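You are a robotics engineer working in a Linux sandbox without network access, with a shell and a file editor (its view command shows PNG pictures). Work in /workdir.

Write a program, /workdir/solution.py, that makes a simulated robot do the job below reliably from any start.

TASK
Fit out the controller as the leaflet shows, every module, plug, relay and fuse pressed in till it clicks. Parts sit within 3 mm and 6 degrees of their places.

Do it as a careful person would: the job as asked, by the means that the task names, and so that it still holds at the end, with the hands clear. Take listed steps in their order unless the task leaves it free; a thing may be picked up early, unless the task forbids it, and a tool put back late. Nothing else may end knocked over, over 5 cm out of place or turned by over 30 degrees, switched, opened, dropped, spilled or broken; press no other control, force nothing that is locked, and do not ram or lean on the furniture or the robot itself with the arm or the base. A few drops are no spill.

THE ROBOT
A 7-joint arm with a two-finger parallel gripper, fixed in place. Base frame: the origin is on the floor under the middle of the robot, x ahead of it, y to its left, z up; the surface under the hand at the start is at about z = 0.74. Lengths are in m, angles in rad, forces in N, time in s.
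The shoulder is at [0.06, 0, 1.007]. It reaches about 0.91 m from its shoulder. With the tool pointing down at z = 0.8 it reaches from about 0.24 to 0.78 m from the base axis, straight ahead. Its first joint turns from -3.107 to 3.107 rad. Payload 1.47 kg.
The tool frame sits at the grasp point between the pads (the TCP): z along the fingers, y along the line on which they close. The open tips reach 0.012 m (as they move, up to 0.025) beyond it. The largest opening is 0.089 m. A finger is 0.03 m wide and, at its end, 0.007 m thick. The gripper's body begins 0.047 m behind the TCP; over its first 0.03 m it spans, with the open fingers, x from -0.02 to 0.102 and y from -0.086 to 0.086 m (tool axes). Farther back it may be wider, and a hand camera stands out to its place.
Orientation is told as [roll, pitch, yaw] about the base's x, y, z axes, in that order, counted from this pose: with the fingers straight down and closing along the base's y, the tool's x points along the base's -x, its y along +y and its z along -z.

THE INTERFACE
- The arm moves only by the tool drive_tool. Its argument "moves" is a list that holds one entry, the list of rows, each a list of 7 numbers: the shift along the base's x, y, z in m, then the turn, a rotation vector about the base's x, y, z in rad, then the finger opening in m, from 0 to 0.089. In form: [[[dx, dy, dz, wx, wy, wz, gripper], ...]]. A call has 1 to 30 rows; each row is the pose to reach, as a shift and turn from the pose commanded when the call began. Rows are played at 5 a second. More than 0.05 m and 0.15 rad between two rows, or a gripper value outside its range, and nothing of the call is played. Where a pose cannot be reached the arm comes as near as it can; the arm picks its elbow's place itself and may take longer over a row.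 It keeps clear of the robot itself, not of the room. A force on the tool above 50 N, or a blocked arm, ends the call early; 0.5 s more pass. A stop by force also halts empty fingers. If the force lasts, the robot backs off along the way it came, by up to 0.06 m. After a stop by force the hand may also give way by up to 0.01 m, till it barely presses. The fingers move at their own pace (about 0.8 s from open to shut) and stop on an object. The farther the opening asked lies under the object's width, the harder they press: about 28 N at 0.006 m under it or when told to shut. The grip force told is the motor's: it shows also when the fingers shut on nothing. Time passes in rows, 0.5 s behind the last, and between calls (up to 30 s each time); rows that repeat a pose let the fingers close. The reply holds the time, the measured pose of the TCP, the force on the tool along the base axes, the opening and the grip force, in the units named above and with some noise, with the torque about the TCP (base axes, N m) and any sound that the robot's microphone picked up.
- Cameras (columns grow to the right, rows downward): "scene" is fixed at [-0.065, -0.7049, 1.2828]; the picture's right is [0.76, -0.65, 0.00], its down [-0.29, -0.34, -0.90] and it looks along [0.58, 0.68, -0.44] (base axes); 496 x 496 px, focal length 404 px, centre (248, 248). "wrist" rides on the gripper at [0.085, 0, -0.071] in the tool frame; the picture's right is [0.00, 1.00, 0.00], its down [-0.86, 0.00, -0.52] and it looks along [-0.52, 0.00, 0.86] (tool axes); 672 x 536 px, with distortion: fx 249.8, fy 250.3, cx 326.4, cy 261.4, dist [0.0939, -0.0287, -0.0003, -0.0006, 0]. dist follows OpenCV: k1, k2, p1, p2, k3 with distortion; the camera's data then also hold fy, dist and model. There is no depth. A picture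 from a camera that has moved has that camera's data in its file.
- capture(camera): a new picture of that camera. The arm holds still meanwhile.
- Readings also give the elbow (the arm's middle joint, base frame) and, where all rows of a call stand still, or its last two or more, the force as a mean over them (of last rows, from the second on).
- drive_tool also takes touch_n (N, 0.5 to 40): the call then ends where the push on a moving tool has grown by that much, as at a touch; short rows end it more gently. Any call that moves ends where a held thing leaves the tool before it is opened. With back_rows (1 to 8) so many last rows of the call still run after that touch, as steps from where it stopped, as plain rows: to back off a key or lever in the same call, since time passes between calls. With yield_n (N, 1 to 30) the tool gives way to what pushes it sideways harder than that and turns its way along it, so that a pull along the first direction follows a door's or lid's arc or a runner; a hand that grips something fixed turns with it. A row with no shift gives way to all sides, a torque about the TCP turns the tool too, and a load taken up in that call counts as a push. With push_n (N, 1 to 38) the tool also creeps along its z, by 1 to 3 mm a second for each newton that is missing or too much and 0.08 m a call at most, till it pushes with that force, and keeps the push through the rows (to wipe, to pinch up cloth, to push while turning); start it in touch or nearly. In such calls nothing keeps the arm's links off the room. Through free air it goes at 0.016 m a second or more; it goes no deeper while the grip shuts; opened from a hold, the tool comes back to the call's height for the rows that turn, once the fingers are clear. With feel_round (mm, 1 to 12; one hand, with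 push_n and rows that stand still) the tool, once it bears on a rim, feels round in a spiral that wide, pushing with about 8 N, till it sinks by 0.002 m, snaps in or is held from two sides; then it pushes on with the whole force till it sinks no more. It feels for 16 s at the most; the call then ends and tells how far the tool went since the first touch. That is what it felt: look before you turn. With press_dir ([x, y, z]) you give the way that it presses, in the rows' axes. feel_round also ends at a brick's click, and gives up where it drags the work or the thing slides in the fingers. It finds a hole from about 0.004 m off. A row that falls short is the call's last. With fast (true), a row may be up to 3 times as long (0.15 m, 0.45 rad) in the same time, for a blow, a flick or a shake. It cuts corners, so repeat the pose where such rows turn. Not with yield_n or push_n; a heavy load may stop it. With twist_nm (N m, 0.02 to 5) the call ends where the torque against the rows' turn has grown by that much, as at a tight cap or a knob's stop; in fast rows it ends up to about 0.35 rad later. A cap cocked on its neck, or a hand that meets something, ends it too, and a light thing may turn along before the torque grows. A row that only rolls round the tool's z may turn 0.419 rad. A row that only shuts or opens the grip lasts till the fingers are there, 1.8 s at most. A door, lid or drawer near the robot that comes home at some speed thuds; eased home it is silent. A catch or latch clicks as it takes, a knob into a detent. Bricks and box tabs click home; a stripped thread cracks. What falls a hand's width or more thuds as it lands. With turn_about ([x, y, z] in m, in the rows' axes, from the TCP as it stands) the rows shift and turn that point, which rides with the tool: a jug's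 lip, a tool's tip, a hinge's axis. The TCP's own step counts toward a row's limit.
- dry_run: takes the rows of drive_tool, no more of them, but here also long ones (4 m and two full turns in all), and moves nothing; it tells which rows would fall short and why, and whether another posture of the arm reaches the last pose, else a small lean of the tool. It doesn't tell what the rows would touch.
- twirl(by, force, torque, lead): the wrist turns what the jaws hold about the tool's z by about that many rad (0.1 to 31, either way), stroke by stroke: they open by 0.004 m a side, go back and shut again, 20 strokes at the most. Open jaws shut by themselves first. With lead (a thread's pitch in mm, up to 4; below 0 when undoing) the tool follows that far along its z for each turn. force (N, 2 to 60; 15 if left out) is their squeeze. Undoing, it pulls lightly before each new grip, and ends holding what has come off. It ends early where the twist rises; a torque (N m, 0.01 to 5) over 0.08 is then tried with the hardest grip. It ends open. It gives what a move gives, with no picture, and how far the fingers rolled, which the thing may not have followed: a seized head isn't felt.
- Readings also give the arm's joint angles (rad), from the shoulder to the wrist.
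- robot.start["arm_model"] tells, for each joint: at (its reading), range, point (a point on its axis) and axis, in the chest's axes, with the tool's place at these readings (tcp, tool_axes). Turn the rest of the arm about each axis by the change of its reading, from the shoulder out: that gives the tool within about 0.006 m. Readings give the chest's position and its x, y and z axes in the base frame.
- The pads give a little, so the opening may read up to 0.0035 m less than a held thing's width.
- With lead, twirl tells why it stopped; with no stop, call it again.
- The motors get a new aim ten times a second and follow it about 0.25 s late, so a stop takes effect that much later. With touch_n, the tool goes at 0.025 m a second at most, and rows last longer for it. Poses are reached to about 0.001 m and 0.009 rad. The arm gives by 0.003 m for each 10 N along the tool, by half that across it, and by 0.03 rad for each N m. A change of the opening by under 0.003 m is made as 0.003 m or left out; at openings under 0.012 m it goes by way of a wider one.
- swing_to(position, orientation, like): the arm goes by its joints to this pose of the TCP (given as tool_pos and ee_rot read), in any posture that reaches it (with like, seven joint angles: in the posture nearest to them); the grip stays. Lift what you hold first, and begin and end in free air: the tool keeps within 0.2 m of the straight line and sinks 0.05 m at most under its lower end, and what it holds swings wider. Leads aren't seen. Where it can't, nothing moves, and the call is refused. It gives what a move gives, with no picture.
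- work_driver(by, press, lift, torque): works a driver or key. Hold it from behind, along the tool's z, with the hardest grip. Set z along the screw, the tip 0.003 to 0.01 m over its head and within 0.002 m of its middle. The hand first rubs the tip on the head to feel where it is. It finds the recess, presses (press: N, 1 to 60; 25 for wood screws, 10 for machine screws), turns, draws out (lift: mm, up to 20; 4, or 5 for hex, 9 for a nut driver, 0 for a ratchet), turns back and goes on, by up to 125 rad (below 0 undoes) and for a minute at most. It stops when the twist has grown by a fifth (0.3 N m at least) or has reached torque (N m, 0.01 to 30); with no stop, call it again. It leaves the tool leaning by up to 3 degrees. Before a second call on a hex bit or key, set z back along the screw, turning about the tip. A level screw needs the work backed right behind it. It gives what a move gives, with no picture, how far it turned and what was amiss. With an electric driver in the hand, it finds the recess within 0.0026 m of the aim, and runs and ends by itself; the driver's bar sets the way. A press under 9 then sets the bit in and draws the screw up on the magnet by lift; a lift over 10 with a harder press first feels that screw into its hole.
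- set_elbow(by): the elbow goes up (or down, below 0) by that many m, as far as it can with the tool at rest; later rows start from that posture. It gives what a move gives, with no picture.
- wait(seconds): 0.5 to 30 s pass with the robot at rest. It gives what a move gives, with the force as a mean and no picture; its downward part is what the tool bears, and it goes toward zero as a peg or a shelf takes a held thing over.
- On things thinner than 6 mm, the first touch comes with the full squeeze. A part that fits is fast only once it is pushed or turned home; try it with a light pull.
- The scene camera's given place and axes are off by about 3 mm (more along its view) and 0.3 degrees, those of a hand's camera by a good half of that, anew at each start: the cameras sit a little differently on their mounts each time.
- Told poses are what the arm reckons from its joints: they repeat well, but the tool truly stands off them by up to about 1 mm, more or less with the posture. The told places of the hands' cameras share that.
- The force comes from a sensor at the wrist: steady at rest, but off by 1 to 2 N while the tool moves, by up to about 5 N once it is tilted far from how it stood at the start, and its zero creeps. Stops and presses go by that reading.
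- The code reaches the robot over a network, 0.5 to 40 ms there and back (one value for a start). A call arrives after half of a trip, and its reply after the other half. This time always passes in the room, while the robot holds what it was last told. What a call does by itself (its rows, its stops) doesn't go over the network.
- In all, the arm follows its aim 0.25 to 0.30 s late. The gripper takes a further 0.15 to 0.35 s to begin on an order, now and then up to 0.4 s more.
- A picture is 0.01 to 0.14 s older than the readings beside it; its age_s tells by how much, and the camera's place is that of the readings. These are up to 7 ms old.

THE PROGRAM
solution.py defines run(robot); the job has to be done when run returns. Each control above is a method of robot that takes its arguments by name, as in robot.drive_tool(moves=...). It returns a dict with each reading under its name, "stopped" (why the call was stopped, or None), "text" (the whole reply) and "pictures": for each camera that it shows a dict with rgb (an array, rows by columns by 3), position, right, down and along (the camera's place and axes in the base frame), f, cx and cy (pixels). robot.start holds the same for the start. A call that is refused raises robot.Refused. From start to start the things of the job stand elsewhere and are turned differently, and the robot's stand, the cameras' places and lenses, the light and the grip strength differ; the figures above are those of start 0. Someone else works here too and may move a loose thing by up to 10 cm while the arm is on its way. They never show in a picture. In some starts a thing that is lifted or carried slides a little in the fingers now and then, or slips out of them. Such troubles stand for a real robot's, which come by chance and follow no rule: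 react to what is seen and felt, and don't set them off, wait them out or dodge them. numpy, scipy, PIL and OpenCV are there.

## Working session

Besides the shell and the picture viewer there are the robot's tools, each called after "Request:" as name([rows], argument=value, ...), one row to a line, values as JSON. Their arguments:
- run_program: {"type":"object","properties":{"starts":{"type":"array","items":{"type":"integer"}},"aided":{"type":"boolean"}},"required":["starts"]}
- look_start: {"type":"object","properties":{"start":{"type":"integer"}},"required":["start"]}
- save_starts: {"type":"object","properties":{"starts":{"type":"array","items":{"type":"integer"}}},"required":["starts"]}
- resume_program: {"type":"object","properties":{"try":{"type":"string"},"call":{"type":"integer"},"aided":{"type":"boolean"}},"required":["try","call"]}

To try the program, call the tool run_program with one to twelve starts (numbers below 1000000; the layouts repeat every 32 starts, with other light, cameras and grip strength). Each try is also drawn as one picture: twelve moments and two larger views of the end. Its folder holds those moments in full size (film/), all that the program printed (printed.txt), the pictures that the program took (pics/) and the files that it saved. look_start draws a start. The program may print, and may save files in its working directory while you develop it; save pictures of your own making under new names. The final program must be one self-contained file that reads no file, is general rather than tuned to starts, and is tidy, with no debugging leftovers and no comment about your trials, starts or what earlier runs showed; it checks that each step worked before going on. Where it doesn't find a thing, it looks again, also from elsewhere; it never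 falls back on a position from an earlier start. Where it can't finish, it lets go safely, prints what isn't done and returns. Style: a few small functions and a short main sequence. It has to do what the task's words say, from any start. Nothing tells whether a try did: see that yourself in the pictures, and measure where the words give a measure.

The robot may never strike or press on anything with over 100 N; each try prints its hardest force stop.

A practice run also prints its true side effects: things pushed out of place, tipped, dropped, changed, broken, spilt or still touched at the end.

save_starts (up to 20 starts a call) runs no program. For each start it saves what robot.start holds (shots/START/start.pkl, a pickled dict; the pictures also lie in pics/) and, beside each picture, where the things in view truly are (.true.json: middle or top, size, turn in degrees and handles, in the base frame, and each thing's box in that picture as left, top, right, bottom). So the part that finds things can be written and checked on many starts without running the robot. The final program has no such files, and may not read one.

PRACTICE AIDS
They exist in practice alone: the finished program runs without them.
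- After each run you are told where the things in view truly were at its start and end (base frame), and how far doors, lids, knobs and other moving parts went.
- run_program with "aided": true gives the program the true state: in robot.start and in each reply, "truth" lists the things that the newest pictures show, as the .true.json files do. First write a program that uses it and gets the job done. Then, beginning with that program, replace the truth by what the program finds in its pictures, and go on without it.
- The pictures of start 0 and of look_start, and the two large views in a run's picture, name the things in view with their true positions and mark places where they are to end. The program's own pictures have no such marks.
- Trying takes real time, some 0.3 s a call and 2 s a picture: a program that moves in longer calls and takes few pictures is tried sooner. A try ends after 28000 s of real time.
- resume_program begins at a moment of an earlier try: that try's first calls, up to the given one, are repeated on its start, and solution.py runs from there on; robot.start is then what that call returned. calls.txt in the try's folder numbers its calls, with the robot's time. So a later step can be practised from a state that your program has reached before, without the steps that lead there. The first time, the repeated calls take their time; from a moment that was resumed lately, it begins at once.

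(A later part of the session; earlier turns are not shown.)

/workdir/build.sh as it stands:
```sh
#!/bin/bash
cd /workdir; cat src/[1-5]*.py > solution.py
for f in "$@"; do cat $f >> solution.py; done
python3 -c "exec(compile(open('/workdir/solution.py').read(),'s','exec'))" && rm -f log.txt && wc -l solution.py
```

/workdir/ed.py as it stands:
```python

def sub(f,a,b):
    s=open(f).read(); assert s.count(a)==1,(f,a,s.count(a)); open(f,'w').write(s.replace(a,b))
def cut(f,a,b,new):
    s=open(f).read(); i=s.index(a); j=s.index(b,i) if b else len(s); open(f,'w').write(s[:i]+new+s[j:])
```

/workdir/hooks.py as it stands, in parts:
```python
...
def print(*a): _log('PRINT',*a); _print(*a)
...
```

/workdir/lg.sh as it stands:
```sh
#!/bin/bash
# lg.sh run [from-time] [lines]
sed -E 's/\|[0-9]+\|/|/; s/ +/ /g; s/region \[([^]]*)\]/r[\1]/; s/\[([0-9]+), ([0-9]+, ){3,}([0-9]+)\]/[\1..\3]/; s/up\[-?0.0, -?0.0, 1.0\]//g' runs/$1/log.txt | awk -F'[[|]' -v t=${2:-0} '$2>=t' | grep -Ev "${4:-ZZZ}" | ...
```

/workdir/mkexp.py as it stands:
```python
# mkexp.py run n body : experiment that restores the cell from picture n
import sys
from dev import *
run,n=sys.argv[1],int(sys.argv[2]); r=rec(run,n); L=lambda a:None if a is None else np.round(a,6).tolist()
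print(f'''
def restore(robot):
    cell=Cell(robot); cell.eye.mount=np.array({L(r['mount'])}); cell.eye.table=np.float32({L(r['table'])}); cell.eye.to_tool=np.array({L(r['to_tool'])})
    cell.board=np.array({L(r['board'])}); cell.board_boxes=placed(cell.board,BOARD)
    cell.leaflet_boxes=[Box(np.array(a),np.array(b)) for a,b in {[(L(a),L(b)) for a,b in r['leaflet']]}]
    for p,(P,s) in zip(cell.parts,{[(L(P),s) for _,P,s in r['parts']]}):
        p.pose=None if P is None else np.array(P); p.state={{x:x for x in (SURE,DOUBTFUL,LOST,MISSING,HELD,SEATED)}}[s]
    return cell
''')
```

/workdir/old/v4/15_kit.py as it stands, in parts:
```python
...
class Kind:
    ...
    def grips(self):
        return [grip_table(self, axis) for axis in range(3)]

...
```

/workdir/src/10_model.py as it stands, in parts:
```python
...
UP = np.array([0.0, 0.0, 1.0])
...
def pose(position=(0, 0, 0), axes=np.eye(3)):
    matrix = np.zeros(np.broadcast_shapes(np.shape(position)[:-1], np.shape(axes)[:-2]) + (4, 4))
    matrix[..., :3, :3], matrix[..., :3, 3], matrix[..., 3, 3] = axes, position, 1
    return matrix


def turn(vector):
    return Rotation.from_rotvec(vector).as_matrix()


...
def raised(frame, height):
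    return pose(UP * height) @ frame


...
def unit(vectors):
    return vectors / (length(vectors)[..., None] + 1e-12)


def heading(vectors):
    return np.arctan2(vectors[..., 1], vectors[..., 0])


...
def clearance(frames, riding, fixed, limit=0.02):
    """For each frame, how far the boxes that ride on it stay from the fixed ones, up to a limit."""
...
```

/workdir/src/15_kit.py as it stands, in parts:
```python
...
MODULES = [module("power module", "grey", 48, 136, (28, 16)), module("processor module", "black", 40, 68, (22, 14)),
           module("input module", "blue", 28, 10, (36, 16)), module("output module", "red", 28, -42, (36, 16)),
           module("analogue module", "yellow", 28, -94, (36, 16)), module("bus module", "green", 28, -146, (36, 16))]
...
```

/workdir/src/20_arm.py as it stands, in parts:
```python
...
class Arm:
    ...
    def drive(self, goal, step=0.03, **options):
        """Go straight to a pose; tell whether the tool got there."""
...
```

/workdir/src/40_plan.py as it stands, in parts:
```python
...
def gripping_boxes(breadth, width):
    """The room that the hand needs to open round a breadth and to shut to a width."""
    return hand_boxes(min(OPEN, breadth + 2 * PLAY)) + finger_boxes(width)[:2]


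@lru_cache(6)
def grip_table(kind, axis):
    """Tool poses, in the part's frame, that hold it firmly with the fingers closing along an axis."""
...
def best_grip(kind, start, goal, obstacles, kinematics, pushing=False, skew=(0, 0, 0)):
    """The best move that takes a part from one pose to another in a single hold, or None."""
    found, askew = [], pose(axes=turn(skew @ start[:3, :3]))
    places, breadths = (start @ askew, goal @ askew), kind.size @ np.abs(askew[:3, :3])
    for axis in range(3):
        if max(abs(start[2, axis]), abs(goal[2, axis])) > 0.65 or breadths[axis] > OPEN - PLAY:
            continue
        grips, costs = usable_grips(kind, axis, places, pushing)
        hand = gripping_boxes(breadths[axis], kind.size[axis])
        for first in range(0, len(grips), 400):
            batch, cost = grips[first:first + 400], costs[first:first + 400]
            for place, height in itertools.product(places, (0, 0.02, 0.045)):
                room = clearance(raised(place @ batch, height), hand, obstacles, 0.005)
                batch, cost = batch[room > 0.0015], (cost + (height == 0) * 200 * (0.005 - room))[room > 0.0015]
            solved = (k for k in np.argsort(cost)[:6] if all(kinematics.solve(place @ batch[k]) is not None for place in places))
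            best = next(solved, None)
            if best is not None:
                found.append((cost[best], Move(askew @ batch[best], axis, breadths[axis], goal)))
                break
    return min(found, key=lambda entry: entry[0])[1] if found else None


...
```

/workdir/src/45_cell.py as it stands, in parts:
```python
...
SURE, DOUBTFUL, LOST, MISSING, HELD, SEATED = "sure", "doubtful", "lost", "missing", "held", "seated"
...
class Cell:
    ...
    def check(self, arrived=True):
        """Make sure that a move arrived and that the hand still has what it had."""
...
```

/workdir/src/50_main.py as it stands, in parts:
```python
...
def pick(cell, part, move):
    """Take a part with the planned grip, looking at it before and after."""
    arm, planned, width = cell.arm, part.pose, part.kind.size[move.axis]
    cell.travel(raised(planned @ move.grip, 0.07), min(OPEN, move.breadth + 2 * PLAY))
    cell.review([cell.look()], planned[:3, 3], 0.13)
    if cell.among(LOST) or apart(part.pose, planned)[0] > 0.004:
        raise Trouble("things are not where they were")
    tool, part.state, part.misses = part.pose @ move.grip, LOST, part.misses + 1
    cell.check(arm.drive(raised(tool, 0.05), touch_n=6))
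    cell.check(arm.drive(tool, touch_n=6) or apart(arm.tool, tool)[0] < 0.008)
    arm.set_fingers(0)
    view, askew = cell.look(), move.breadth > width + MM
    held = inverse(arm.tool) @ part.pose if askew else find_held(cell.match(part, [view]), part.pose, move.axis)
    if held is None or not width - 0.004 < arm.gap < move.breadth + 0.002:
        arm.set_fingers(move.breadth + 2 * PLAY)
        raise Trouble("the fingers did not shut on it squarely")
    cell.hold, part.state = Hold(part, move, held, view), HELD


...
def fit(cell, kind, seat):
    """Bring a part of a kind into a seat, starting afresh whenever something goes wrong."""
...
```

```bash
cd /workdir && grep "press {" runs/044_start84/log.txt | grep feel | sed -E 's/ +/ /g' | cut -c1-150;  grep "drive fell short" runs/044_start84/log.txt | grep -v ": t" | head; python3 tstat2.py 044 2>&1 | tail -15
```

```text
[122|207|p21] press {'feel_round': 3.0} snaps 0 went [-1.4 -1.5 -5.7] [ 0.7 -0.3 -0.7]
[135|224|p22] press {'feel_round': 3.4} snaps 1 went [-0.7 0.3 -8.6] [-0.8 -1.7 -0.2]
[190|288|p25] press {'feel_round': 3.0} snaps 1 went [-1. -0.6 -7.8] [ 1.9 0.1 -0.2]
[248|354|p28] press {'feel_round': 3.0} snaps 1 went [-1.5 -0.3 -8.4] [ 0.4 -0.1 -0.2]
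[306|413|p31] press {'feel_round': 3.0} snaps 1 went [-1.5 -0.3 -8.2] [ 1.9 -0.9 -1.1]
[360|474|p34] press {'feel_round': 3.0} snaps 1 went [-0.1 -0.1 -9.1] [-0.3 -1.7 0.4]
[416|528|p37] press {'feel_round': 3.0} snaps 1 went [-2.6 0. -9.8] [ 0.9 -0.3 0. ]
[485|585|p43] press {'feel_round': 3.0} snaps 1 went [-0.9 -1.2 -7.9] [-0.3 -0.7 -0.1]
[541|635|p46] press {'feel_round': 3.0} snaps 1 went [-0.8 -1.6 -7.6] [ 0.1 -0.1 0. ]
[591|673|p49] press {'feel_round': 3.0} snaps 1 went [-0.1 -0.3 -8.5] [-0.7 -0.6 0.7]
[641|715|p52] press {'feel_round': 3.0} snaps 1 went [-2. -0.4 -6.9] [-0.4 -0.2 1.4]
[689|753|p55] press {'feel_round': 3.0} snaps 1 went [-1.6 -0.1 -6.7] [-1.1 -0.3 1.2]
[745|796|p58] press {'feel_round': 3.0} snaps 1 went [-0.6 0.4 -7.9] [0.4 0. 1.3]
[808|844|p64] press {'feel_round': 3.0} snaps 1 went [-0.5 0. -7.6] [ 0.2 -0.2 0. ]
[840|870|p67] press {'feel_round': 3.0} snaps 0 went [-0.2 0.2 -2.3] [-1.3 -1.1 3.3]
[856|883|p68] press {'feel_round': 3.4} snaps 1 went [-2.3 -2.5 -5.9] [ 0.1 -0.3 1. ]
[894|914|p71] press {'feel_round': 3.0} snaps 1 went [-0.7 -0.4 -8.4] [ 0.7 -1. 1.1]
[931|943|p74] press {'feel_round': 3.0} snaps 1 went [-0.2 -0.1 -7.3] [ 0.7 -0.9 -0.4]
[975|980|p77] press {'feel_round': 3.0} snaps 1 went [-1. 1.7 -7. ] [ 0.1 -1. 0.9]
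[1009|1009|p80] press {'feel_round': 3.0} snaps 1 went [-0.5 -0.1 -7.5] [ 0.3 -0.5 0.7]
[1051|1043|p83] press {'feel_round': 3.0} snaps 1 went [-0.1 0.3 -7. ] [ 0.9 -0.5 1. ]
[1107|1079|p89] press {'feel_round': 3.0} snaps 1 went [ 0. -0.3 -7.9] [0. 0.5 0.8]
  touch 7 23 snap 23 dur [ 3.  6.  9. 12.] long 0 |dxy| med/max [0.7 2.4]
  touch 8 7 snap 7 dur [3.6 4.  9.  9. ] long 0 |dxy| med/max [0.4 1.5]
relay 57 snap 50
  touch 5 1 snap 1 dur [7. 7. 7. 7.] long 0 |dxy| med/max [2.4 2.4]
  touch 6 10 snap 9 dur [ 3.9  8.  13.6 19. ] long 2 |dxy| med/max [1.5 3.4]
  touch 7 19 snap 17 dur [ 3.8  9.  16.4 19. ] long 4 |dxy| med/max [1.6 5. ]
  touch 8 24 snap 21 dur [ 3.  9. 18. 19.] long 5 |dxy| med/max [0.8 2.5]
  touch 9 3 snap 2 dur [1.6 4.  4.8 5. ] long 0 |dxy| med/max [0.3 0.8]
fuse 30 snap 30
  touch 4 1 snap 1 dur [3. 3. 3. 3.] long 0 |dxy| med/max [1.2 1.2]
  touch 5 4 snap 4 dur [3.  3.  3.7 4. ] long 0 |dxy| med/max [1.7 2.2]
  touch 6 14 snap 14 dur [ 3.   4.   7.8 12. ] long 0 |dxy| med/max [0.5 3.7]
  touch 7 9 snap 9 dur [4.  4.  5.2 6. ] long 0 |dxy| med/max [0.3 1.1]
  touch 8 2 snap 2 dur [3.2 4.  4.8 5. ] long 0 |dxy| med/max [0.6 1. ]
```

```bash
cd /workdir && sed -n 205,222p runs/044_start84/log.txt | sed -E 's/ +/ /g' | cut -c1-220; awk '$2>825 && $2<860' runs/044_start84/calls.txt; awk '$2>185 && $2<212' runs/044_start86/calls.txt; grep -c "passed its limit" runs/0[23]*/log.txt runs/04*/log.txt | grep -v ":0"; ls exp1*.py; cat exp17.py
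```

```text
[808|844|p64] press {'feel_round': 3.0} snaps 1 went [-0.5 0. -7.6] [ 0.2 -0.2 0. ]
[816|850|p64] drive fell short [ 0.2 -0.1 4.7] [ 0.1 -0.2 0. ] [-0.2 -0.4 0.9] stopped in row 12: t
[820|853|p64] press {'slant': 0.42} snaps 0 went [ 0.1 0.1 -0.2] [ 1.4 -1.4 2.6]
[821|854|p64] MOVE relay seat from [447.6 261.2 758.2] yaw9 up[0.0, 0.0, 1.0] axis 1 lean 5 twist 0.5 tip [ 0.3 0. -4. ]
[825|856|p65] refine relay [0.6, 0.71] moved [ 0.1 -0. 0.2] ERR[0.7 0.2 0.4] dyaw2 tilt0 
[830|861|p66] held (array([-0.2, 1.1, -0. ]), [-0.06, 0.44], ' ERR[ 0.5 1.3 -0.6] dyaw-0 tilt0')
[830|861|p66] gripped 0.0219 27.5
[837|867|p67] slide 1.0 [-0.1 -0. -0. ] [-0. -0.2 -0. ] ERR[0.4 1.7 0. ] dyaw-0 tilt0
[839|869|p67] drive fell short [-0.2 -0.6 9.3] [-0.2 0.4 -0.1] [-0.2 -1.7 0.1] stopped in row 4: th
[840|870|p67] reply ['stopped in row 3: the force on the tool passed its limit at 50 N (the readings are from after the stop); the c']
[840|870|p67] press {'feel_round': 3.0} snaps 0 went [-0.2 0.2 -2.3] [-1.3 -1.1 3.3]
[843|874|p68] slide 1.0 [-0.4 -0. -0.2] [-0. -0.6 -0. ] ERR[ 0.9 1.3 -0.4] dyaw-0 tilt0
[847|876|p68] drive fell short [0.1 0.3 6.5] [ 0.2 -0.1 0. ] [ 0. -0.4 0.1] stopped in row 5: th
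[856|883|p68] press {'feel_round': 3.4} snaps 1 went [-2.3 -2.5 -5.9] [ 0.1 -0.3 1. ]
[864|889|p68] drive fell short [0.3 0.3 5.5] [ 0.1 -0. -0.1] [ 0.1 -0.2 -0.1] stopped in row 12: t
[868|892|p68] press {'slant': 0.42} snaps 0 went [-1. -0.4 -0.8] [-0.2 0.4 3.5]
[869|892|p68] MOVE relay seat from [ 386.2 -251.9 758. ] yaw-15 up[0.0, 0.0, 1.0] axis 1 lean 5 twist -0.4 tip [ 0.3 0. -4. ]
[874|897|p69] refine relay [0.53, 0.7] moved [-0.1 -0.3 0.2] ERR[ 1.1 -0.2 0.2] dyaw2 tilt0 
495 826.3 s drive_tool
496 829.1 s drive_tool
497 830.4 s drive_tool
498 830.4 s capture
499 831.5 s drive_tool
500 832.8 s swing_to
501 833.8 s wait
502 836.8 s drive_tool
503 836.8 s capture
504 837.9 s drive_tool
505 839.3 s drive_tool
506 840.2 s drive_tool
507 841.4 s drive_tool
508 842.3 s swing_to
509 843.3 s wait
510 843.3 s capture
511 845.0 s drive_tool
512 846.6 s drive_tool
513 855.6 s drive_tool
514 856.5 s drive_tool
515 857.7 s drive_tool
516 859.1 s drive_tool
116 186.3 s swing_to
117 187.3 s wait
118 187.3 s capture
119 190.4 s swing_to
120 191.4 s wait
121 191.4 s capture
122 199.8 s drive_tool
123 201.3 s drive_tool
124 204.8 s swing_to
125 205.8 s wait
126 205.8 s capture
127 207.4 s drive_tool
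128 209.0 s drive_tool
129 209.9 s drive_tool
130 211.3 s drive_tool
runs/024_start72/log.txt:1
runs/024_start74/log.txt:1
runs/024_start77/log.txt:1
runs/025_start100/log.txt:1
runs/025_start75/log.txt:1
runs/030_start140/log.txt:2
runs/033_start170/log.txt:1
runs/033_start194/log.txt:1
runs/044_start84/log.txt:1
exp1.py
exp10.py
exp11.py
exp12.py
exp13.py
exp14.py
exp15.py
exp16.py
exp17.py

def restore(robot):
    cell=Cell(robot); cell.eye.mount=np.array([[0.999999, 0.000787, 0.001136, 0.000399], [-0.000787, 1.0, -3.7e-05, -0.000444], [-0.001136, 3.6e-05, 0.999999, 0.002456], [0.0, 0.0, 0.0, 1.0]]); cell.eye.table=np.float32([107.0, 107.0, 90.0]); cell.eye.to_tool=np.array([[0.001108, 0.999999, -0.000497, -0.00053], [-0.856405, 0.000692, -0.516304, 0.036909], [-0.516303, 0.000998, 0.856405, 0.104572], [0.0, 0.0, 0.0, 1.0]])
    cell.board=np.array([[1.0, -0.000914, 0.0, 0.64305], [0.000914, 1.0, 0.0, -0.019069], [0.0, 0.0, 1.0, 0.740119], [0.0, 0.0, 0.0, 1.0]]); cell.board_boxes=placed(cell.board,BOARD)
    cell.leaflet_boxes=[Box(np.array(a),np.array(b)) for a,b in [([[0.865376, -0.03871, 0.499625, 0.823921], [0.033524, 0.99925, 0.019355, 0.064229], [-0.5, 0.0, 0.866025, 0.868772], [0.0, 0.0, 0.0, 1.0]], [0.0055, 0.2125, 0.15]), ([[0.99925, -0.03871, 0.0, 0.856732], [0.03871, 0.99925, 0.0, 0.0655], [0.0, 0.0, 1.0, 0.743119], [0.0, 0.0, 0.0, 1.0]], [0.11, 0.2125, 0.003]), ([[0.99925, -0.03871, 0.0, 0.881713], [0.03871, 0.99925, 0.0, 0.066468], [0.0, 0.0, 1.0, 0.830119], [0.0, 0.0, 0.0, 1.0]], [0.035, 0.15, 0.09])]]
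    for p,(P,s) in zip(cell.parts,[([[0.999386, -0.03505, 0.0, 0.763732], [0.03505, 0.999386, 0.0, 0.431239], [0.0, 0.0, 1.0, 0.768], [0.0, 0.0, 0.0, 1.0]], 'sure'), ([[0.861149, -0.508352, 0.0, 0.759559], [0.508352, 0.861149, 0.0, -0.232825], [0.0, 0.0, 1.0, 0.768], [0.0, 0.0, 0.0, 1.0]], 'sure'), ([[0.949016, 0.315227, 0.0, 0.663687], [-0.315227, 0.949016, 0.0, 0.358231], [0.0, 0.0, 1.0, 0.768], [0.0, 0.0, 0.0, 1.0]], 'sure'), ([[0.971625, 0.236528, 0.0, 0.776114], [-0.236528, 0.971625, 0.0, -0.422198], [0.0, 0.0, 1.0, 0.768], [0.0, 0.0, 0.0, 1.0]], 'sure'), ([[0.959169, 0.282834, 0.0, 0.733638], [-0.282834, 0.959169, 0.0, -0.350853], [0.0, 0.0, 1.0, 0.768], [0.0, 0.0, 0.0, 1.0]], 'sure'), ([[0.996193, 0.087179, 0.0, 0.651488], [-0.087179, 0.996193, 0.0, 0.263984], [0.0, 0.0, 1.0, 0.768], [0.0, 0.0, 0.0, 1.0]], 'sure'), ([[0.968581, 0.248697, 0.0, 0.654329], [-0.248697, 0.968581, 0.0, -0.234051], [0.0, 0.0, 1.0, 0.753], [0.0, 0.0, 0.0, 1.0]], 'sure'), ([[0.747859, 0.663858, 0.0, 0.513285], [-0.663858, 0.747859, 0.0, 0.359984], [0.0, 0.0, 1.0, 0.753], [0.0, 0.0, 0.0, 1.0]], 'sure'), ([[0.987856, -0.155373, 0.0, 0.567628], [0.155373, 0.987856, 0.0, 0.186763], [0.0, 0.0, 1.0, 0.753], [0.0, 0.0, 0.0, 1.0]], 'sure'), ([[0.7499, 0.661552, 0.0, 0.632923], [-0.661552, 0.7499, 0.0, -0.28384], [0.0, 0.0, 1.0, 0.753], [0.0, 0.0, 0.0, 1.0]], 'sure'), ([[0.937995, 0.34665, 0.0, 0.456817], [-0.34665, 0.937995, 0.0, -0.307975], [0.0, 0.0, 1.0, 0.753], [0.0, 0.0, 0.0, 1.0]], 'sure'), ([[0.998017, -0.062952, 0.0, 0.66688], [0.062952, 0.998017, 0.0, 0.205481], [0.0, 0.0, 1.0, 0.753], [0.0, 0.0, 0.0, 1.0]], 'sure'), ([[0.999876, 0.01575, 0.0, 0.472956], [-0.01575, 0.999876, 0.0, 0.400046], [0.0, 0.0, 1.0, 0.758], [0.0, 0.0, 0.0, 1.0]], 'sure'), ([[0.998936, 0.046123, 0.0, 0.487166], [-0.046123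, 0.998936, 0.0, 0.199648], [0.0, 0.0, 1.0, 0.758], [0.0, 0.0, 0.0, 1.0]], 'sure'), ([[0.940111, -0.340867, 0.0, 0.434811], [0.340867, 0.940111, 0.0, -0.222069], [0.0, 0.0, 1.0, 0.758], [0.0, 0.0, 0.0, 1.0]], 'sure'), ([[0.985136, 0.171778, 0.0, 0.543283], [-0.171778, 0.985136, 0.0, -0.2265], [0.0, 0.0, 1.0, 0.758], [0.0, 0.0, 0.0, 1.0]], 'sure'), ([[0.885191, 0.465229, 0.0, 0.378187], [-0.465229, 0.885191, 0.0, 0.221626], [0.0, 0.0, 1.0, 0.758], [0.0, 0.0, 0.0, 1.0]], 'sure'), ([[0.927185, -0.374605, 0.0, 0.483782], [0.374605, 0.927185, 0.0, -0.357502], [0.0, 0.0, 1.0, 0.754], [0.0, 0.0, 0.0, 1.0]], 'sure'), ([[0.876451, -0.481491, 0.0, 0.532179], [0.481491, 0.876451, 0.0, 0.309739], [0.0, 0.0, 1.0, 0.754], [0.0, 0.0, 0.0, 1.0]], 'sure'), ([[0.912206, 0.409733, 0.0, 0.549583], [-0.409733, 0.912206, 0.0, -0.378953], [0.0, 0.0, 1.0, 0.754], [0.0, 0.0, 0.0, 1.0]], 'sure')]):
        p.pose=None if P is None else np.array(P); p.state={x:x for x in (SURE,DOUBTFUL,LOST,MISSING,HELD,SEATED)}[s]
    return cell

def run(robot):
    cell=restore(robot); print(fit(cell,MODULES[0],cell.board@MODULES[0].seats[0]))
```

```bash
cd /workdir && grep -h -o "passed its limit at [0-9]* N" runs/*/log.txt | sort | uniq -c; mkdir -p old/v7 && cp src/*.py old/v7/ && python3 - <<'E'
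from ed import *
sub('src/40_plan.py','''@lru_cache(6)
def grip_table''','''def drawn_back(tools, distance):
    """Tool poses moved as nearly straight up as they can go along the faces between the fingers."""
    closing = tools[..., :3, 1]
    return pose(unit(UP - closing * closing[..., 2:]) * distance) @ tools


@lru_cache(6)
def grip_table''')
sub('src/40_plan.py','''        hand = gripping_boxes(breadths[axis], kind.size[axis])
        for first in range(0, len(grips), 400):
            batch, cost = grips[first:first + 400], costs[first:first + 400]
            for place, height in itertools.product(places, (0, 0.02, 0.045)):
                room = clearance(raised(place @ batch, height), hand, obstacles, 0.005)
''','''        hand = gripping_boxes(breadths[axis], kind.size[axis])
        passes = [*itertools.product([raised], places, (0, 0.02, 0.045)), *itertools.product([drawn_back], places[:1], (0.02, 0.045))]
        for first in range(0, len(grips), 400):
            batch, cost = grips[first:first + 400], costs[first:first + 400]
            for way, place, height in passes:
                room = clearance(way(place @ batch, height), hand, obstacles, 0.005)
''')
sub('src/50_main.py','cell.check(arm.drive(raised(tool, 0.05), touch_n=6))','cell.check(arm.drive(drawn_back(tool, 0.05), touch_n=6))')
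E
python3 mkexp.py 044_start86 29 > exp18.py && cat >> exp18.py <<'E'

def run(robot):
    cell=restore(robot); p=cell.parts[1]; p.state=DOUBTFUL; p.fallen=True
    p.pose=pose((0.651,0.0424,0.7928),Rotation.align_vectors([UP],[unit(np.array([0.12,-0.27,0.95]))])[0].as_matrix())
    p.pose[:3,:3]=turn(UP*(np.radians(-9)-heading(p.pose[:3,0])))@p.pose[:3,:3]
    print(fit(cell,MODULES[1],cell.board@MODULES[1].seats[0]))
E
./build.sh hooks.py exp18.py
```

```text
     11 passed its limit at 50 N
1522 solution.py
```

Request:
resume_program(try="044_start86", call=121, aided=true)

```text
start 86: the program ran to its end; ended at 273 s after 43 calls; force stops 0; side effects: none; picture: runs/045_start86/film.png
truly, at the start (base frame, m): grey power module middle [0.793, 0.357, 0.771], turned -94.0 degrees; orange supply plug middle [0.574, -0.284, 0.753], turned -106.0 degrees; black processor module middle [0.669, -0.276, 0.771], turned -109.0 degrees; purple memory key middle [0.538, 0.412, 0.753], turned -91.0 degrees; blue input module middle [0.781, 0.212, 0.771], turned -91.0 degrees; blue terminal plug middle [0.61, 0.289, 0.753], turned -112.0 degrees; red output module middle [0.684, -0.452, 0.771], turned -75.0 degrees; red terminal plug middle [0.514, -0.334, 0.753], turned -124.0 degrees; yellow analogue module middle [0.671, -0.377, 0.771], turned -56.0 degrees; yellow terminal plug middle [0.475, -0.27, 0.753], turned -68.0 degrees; green bus module middle [0.711, 0.27, 0.771], turned -72.0 degrees; green terminal plug middle [0.614, 0.229, 0.753], turned -78.0 degrees; plug-in relay middle [0.408, 0.294, 0.758], turned -104.0 degrees; plug-in relay middle [0.391, -0.26, 0.758], turned -86.0 degrees; plug-in relay middle [0.506, 0.287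, 0.758], turned -122.0 degrees; plug-in relay middle [0.492, -0.224, 0.758], turned -117.0 degrees
truly, at the end (base frame, m): grey power module middle [0.646, 0.116, 0.787], turned -90.0 degrees; orange supply plug middle [0.574, -0.284, 0.753], turned -106.0 degrees; black processor module middle [0.646, 0.048, 0.787], turned -90.0 degrees; purple memory key middle [0.538, 0.412, 0.753], turned -91.0 degrees; blue input module middle [0.781, 0.212, 0.771], turned -91.0 degrees; blue terminal plug middle [0.61, 0.289, 0.753], turned -112.0 degrees; red output module middle [0.684, -0.452, 0.771], turned -75.0 degrees; red terminal plug middle [0.514, -0.334, 0.753], turned -124.0 degrees; yellow analogue module middle [0.671, -0.377, 0.771], turned -56.0 degrees; yellow terminal plug middle [0.475, -0.27, 0.753], turned -68.0 degrees; green bus module middle [0.711, 0.27, 0.771], turned -72.0 degrees; green terminal plug middle [0.614, 0.229, 0.753], turned -78.0 degrees; plug-in relay middle [0.408, 0.294, 0.758], turned -104.0 degrees; plug-in relay middle [0.391, -0.26, 0.758], turned -86.0 degrees; plug-in relay middle [0.506, 0.287, 0.758], turned -122.0 degrees; plug-in relay middle [0.492, -0.224, 0.758], turned -117.0 degrees
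True
```

```bash
cd /workdir && ./lg.sh 045_start86 0 30; rm -rf runs/044_*/pics; grep -n "" src/40_plan.py | sed -n 62,88p
```

```text
[191|p0] reply ['taken']
[191|p0] EXAMINE processor module doubtful
[208|p3] refine processor module [0.37, 0.55] moved [-0.1 -0.7 -0.1] ERR[-0.5 -1.4 -0.1] dyaw2 tilt17 
[208|p3] refine processor module [0.37, 0.56] moved [-0. 0. -0.1] ERR[-0.7 -1.7 0.1] dyaw2 tilt17 
[208|p3] refine processor module [0.37, 0.56] moved [ 0.1 0. -0.2] ERR[-0.7 -1.8 0.1] dyaw2 tilt17 
[208|p3] find processor module [1, 2, 3] r[0.65, 0.042, 0.048] 0.42 [651.1 42.5 792.6] yaw-9 up[0.11, -0.28, 0.95] ERR[-0.7 -1.7 0.1] dyaw2 tilt17
[208|p3] refine processor module [0.37, 0.56] moved [ 0. -0. 0.] ERR[-0.7 -1.7 0.1] dyaw2 tilt17 
[208|p3] MOVE processor module seat from [651.1 42.5 792.6] yaw-9 up[0.11, -0.28, 0.95] axis 1 lean 16 twist 0.4 tip [-0.5 0. -6. ]
[224|p4] refine processor module [0.26, 0.58] moved [-0.5 0. -0.7] ERR[-1.2 -1.7 -0.6] dyaw1 tilt17 
[232|p5] held (array([-0.5, -1.1, 0.3]), [-0.13, 0.39], ' ERR[-0.6 -1.8 -0.2] dyaw2 tilt18')
[232|p5] gripped 0.04 27.5
[235|p6] slide 1.0 [-0.2 -0. -0.1] [ 0. -0.2 0. ] ERR[-1.3 -2. -1.3] dyaw-0 tilt0
[240|p6] drive fell short [ 0.5 -0.3 7.6] [-0.1 -0.2 -0. ] [-0.7 1.2 0.7] stopped in row 6: th
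[245|p6] press {'feel_round': 3.0} snaps 1 went [-0.8 1.4 -8.6] [0.9 1.4 0.6]
[257|p6] drive fell short [-0.1 0.3 3.6] [0. 0. 0.] [-0.1 0.8 1.3] stopped in row 22: t
[261|p6] press {'slant': 0.42} snaps 0 went [-0.4 0.1 0. ] [ 1.4 -0.2 3. ]
[268|p6] drive fell short [ 0.2 -0.1 3.5] [0. 0. 0.1] [-0.5 0.7 1.2] stopped in row 13: t
[272|p6] press {'slant': 0.42} snaps 0 went [0. 0. 0.] [-1.1 0.1 4.4]
[273|p6] PRINT True
62:        costs[(far > REACH) | (np.abs(twist(tools)) > 2.8)] = np.inf
63:    order = np.argsort(costs)[:np.isfinite(costs).sum()]
64:    return grips[order], costs[order]
65:
66:
67:def best_grip(kind, start, goal, obstacles, kinematics, pushing=False, skew=(0, 0, 0)):
68:    """The best move that takes a part from one pose to another in a single hold, or None."""
69:    found, askew = [], pose(axes=turn(skew @ start[:3, :3]))
70:    places, breadths = (start @ askew, goal @ askew), kind.size @ np.abs(askew[:3, :3])
71:    for axis in range(3):
72:        if max(abs(start[2, axis]), abs(goal[2, axis])) > 0.65 or breadths[axis] > OPEN - PLAY:
73:            continue
74:        grips, costs = usable_grips(kind, axis, places, pushing)
75:        hand = gripping_boxes(breadths[axis], kind.size[axis])
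76:        passes = [*itertools.product([raised], places, (0, 0.02, 0.045)), *itertools.product([drawn_back], places[:1], (0.02, 0.045))]
77:        for first in range(0, len(grips), 400):
78:            batch, cost = grips[first:first + 400], costs[first:first + 400]
79:            for way, place, height in passes:
80:                room = clearance(way(place @ batch, height), hand, obstacles, 0.005)
81:                batch, cost = batch[room > 0.0015], (cost + (height == 0) * 200 * (0.005 - room))[room > 0.0015]
82:            solved = (k for k in np.argsort(cost)[:6] if all(kinematics.solve(place @ batch[k]) is not None for place in places))
83:            best = next(solved, None)
84:            if best is not None:
85:                found.append((cost[best], Move(askew @ batch[best], axis, breadths[axis], goal)))
86:                break
87:    return min(found, key=lambda entry: entry[0])[1] if found else None
88:
```

```bash
cd /workdir && python3 - <<'E'
from ed import *
sub('src/40_plan.py','''        passes = [*itertools.product([raised], places, (0, 0.02, 0.045)), *itertools.product([drawn_back], places[:1], (0.02, 0.045))]
''','')
sub('src/40_plan.py','''    places, breadths = (start @ askew, goal @ askew), kind.size @ np.abs(askew[:3, :3])
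''','''    places, breadths = (start @ askew, goal @ askew), kind.size @ np.abs(askew[:3, :3])
    passes = [(raised, place, height) for place in places for height in (0, 0.02, 0.045)]
    passes += [(drawn_back, places[0], height) for height in (0.02, 0.045)]
''')
E
./build.sh hooks.py
```

```text
1508 solution.py
```

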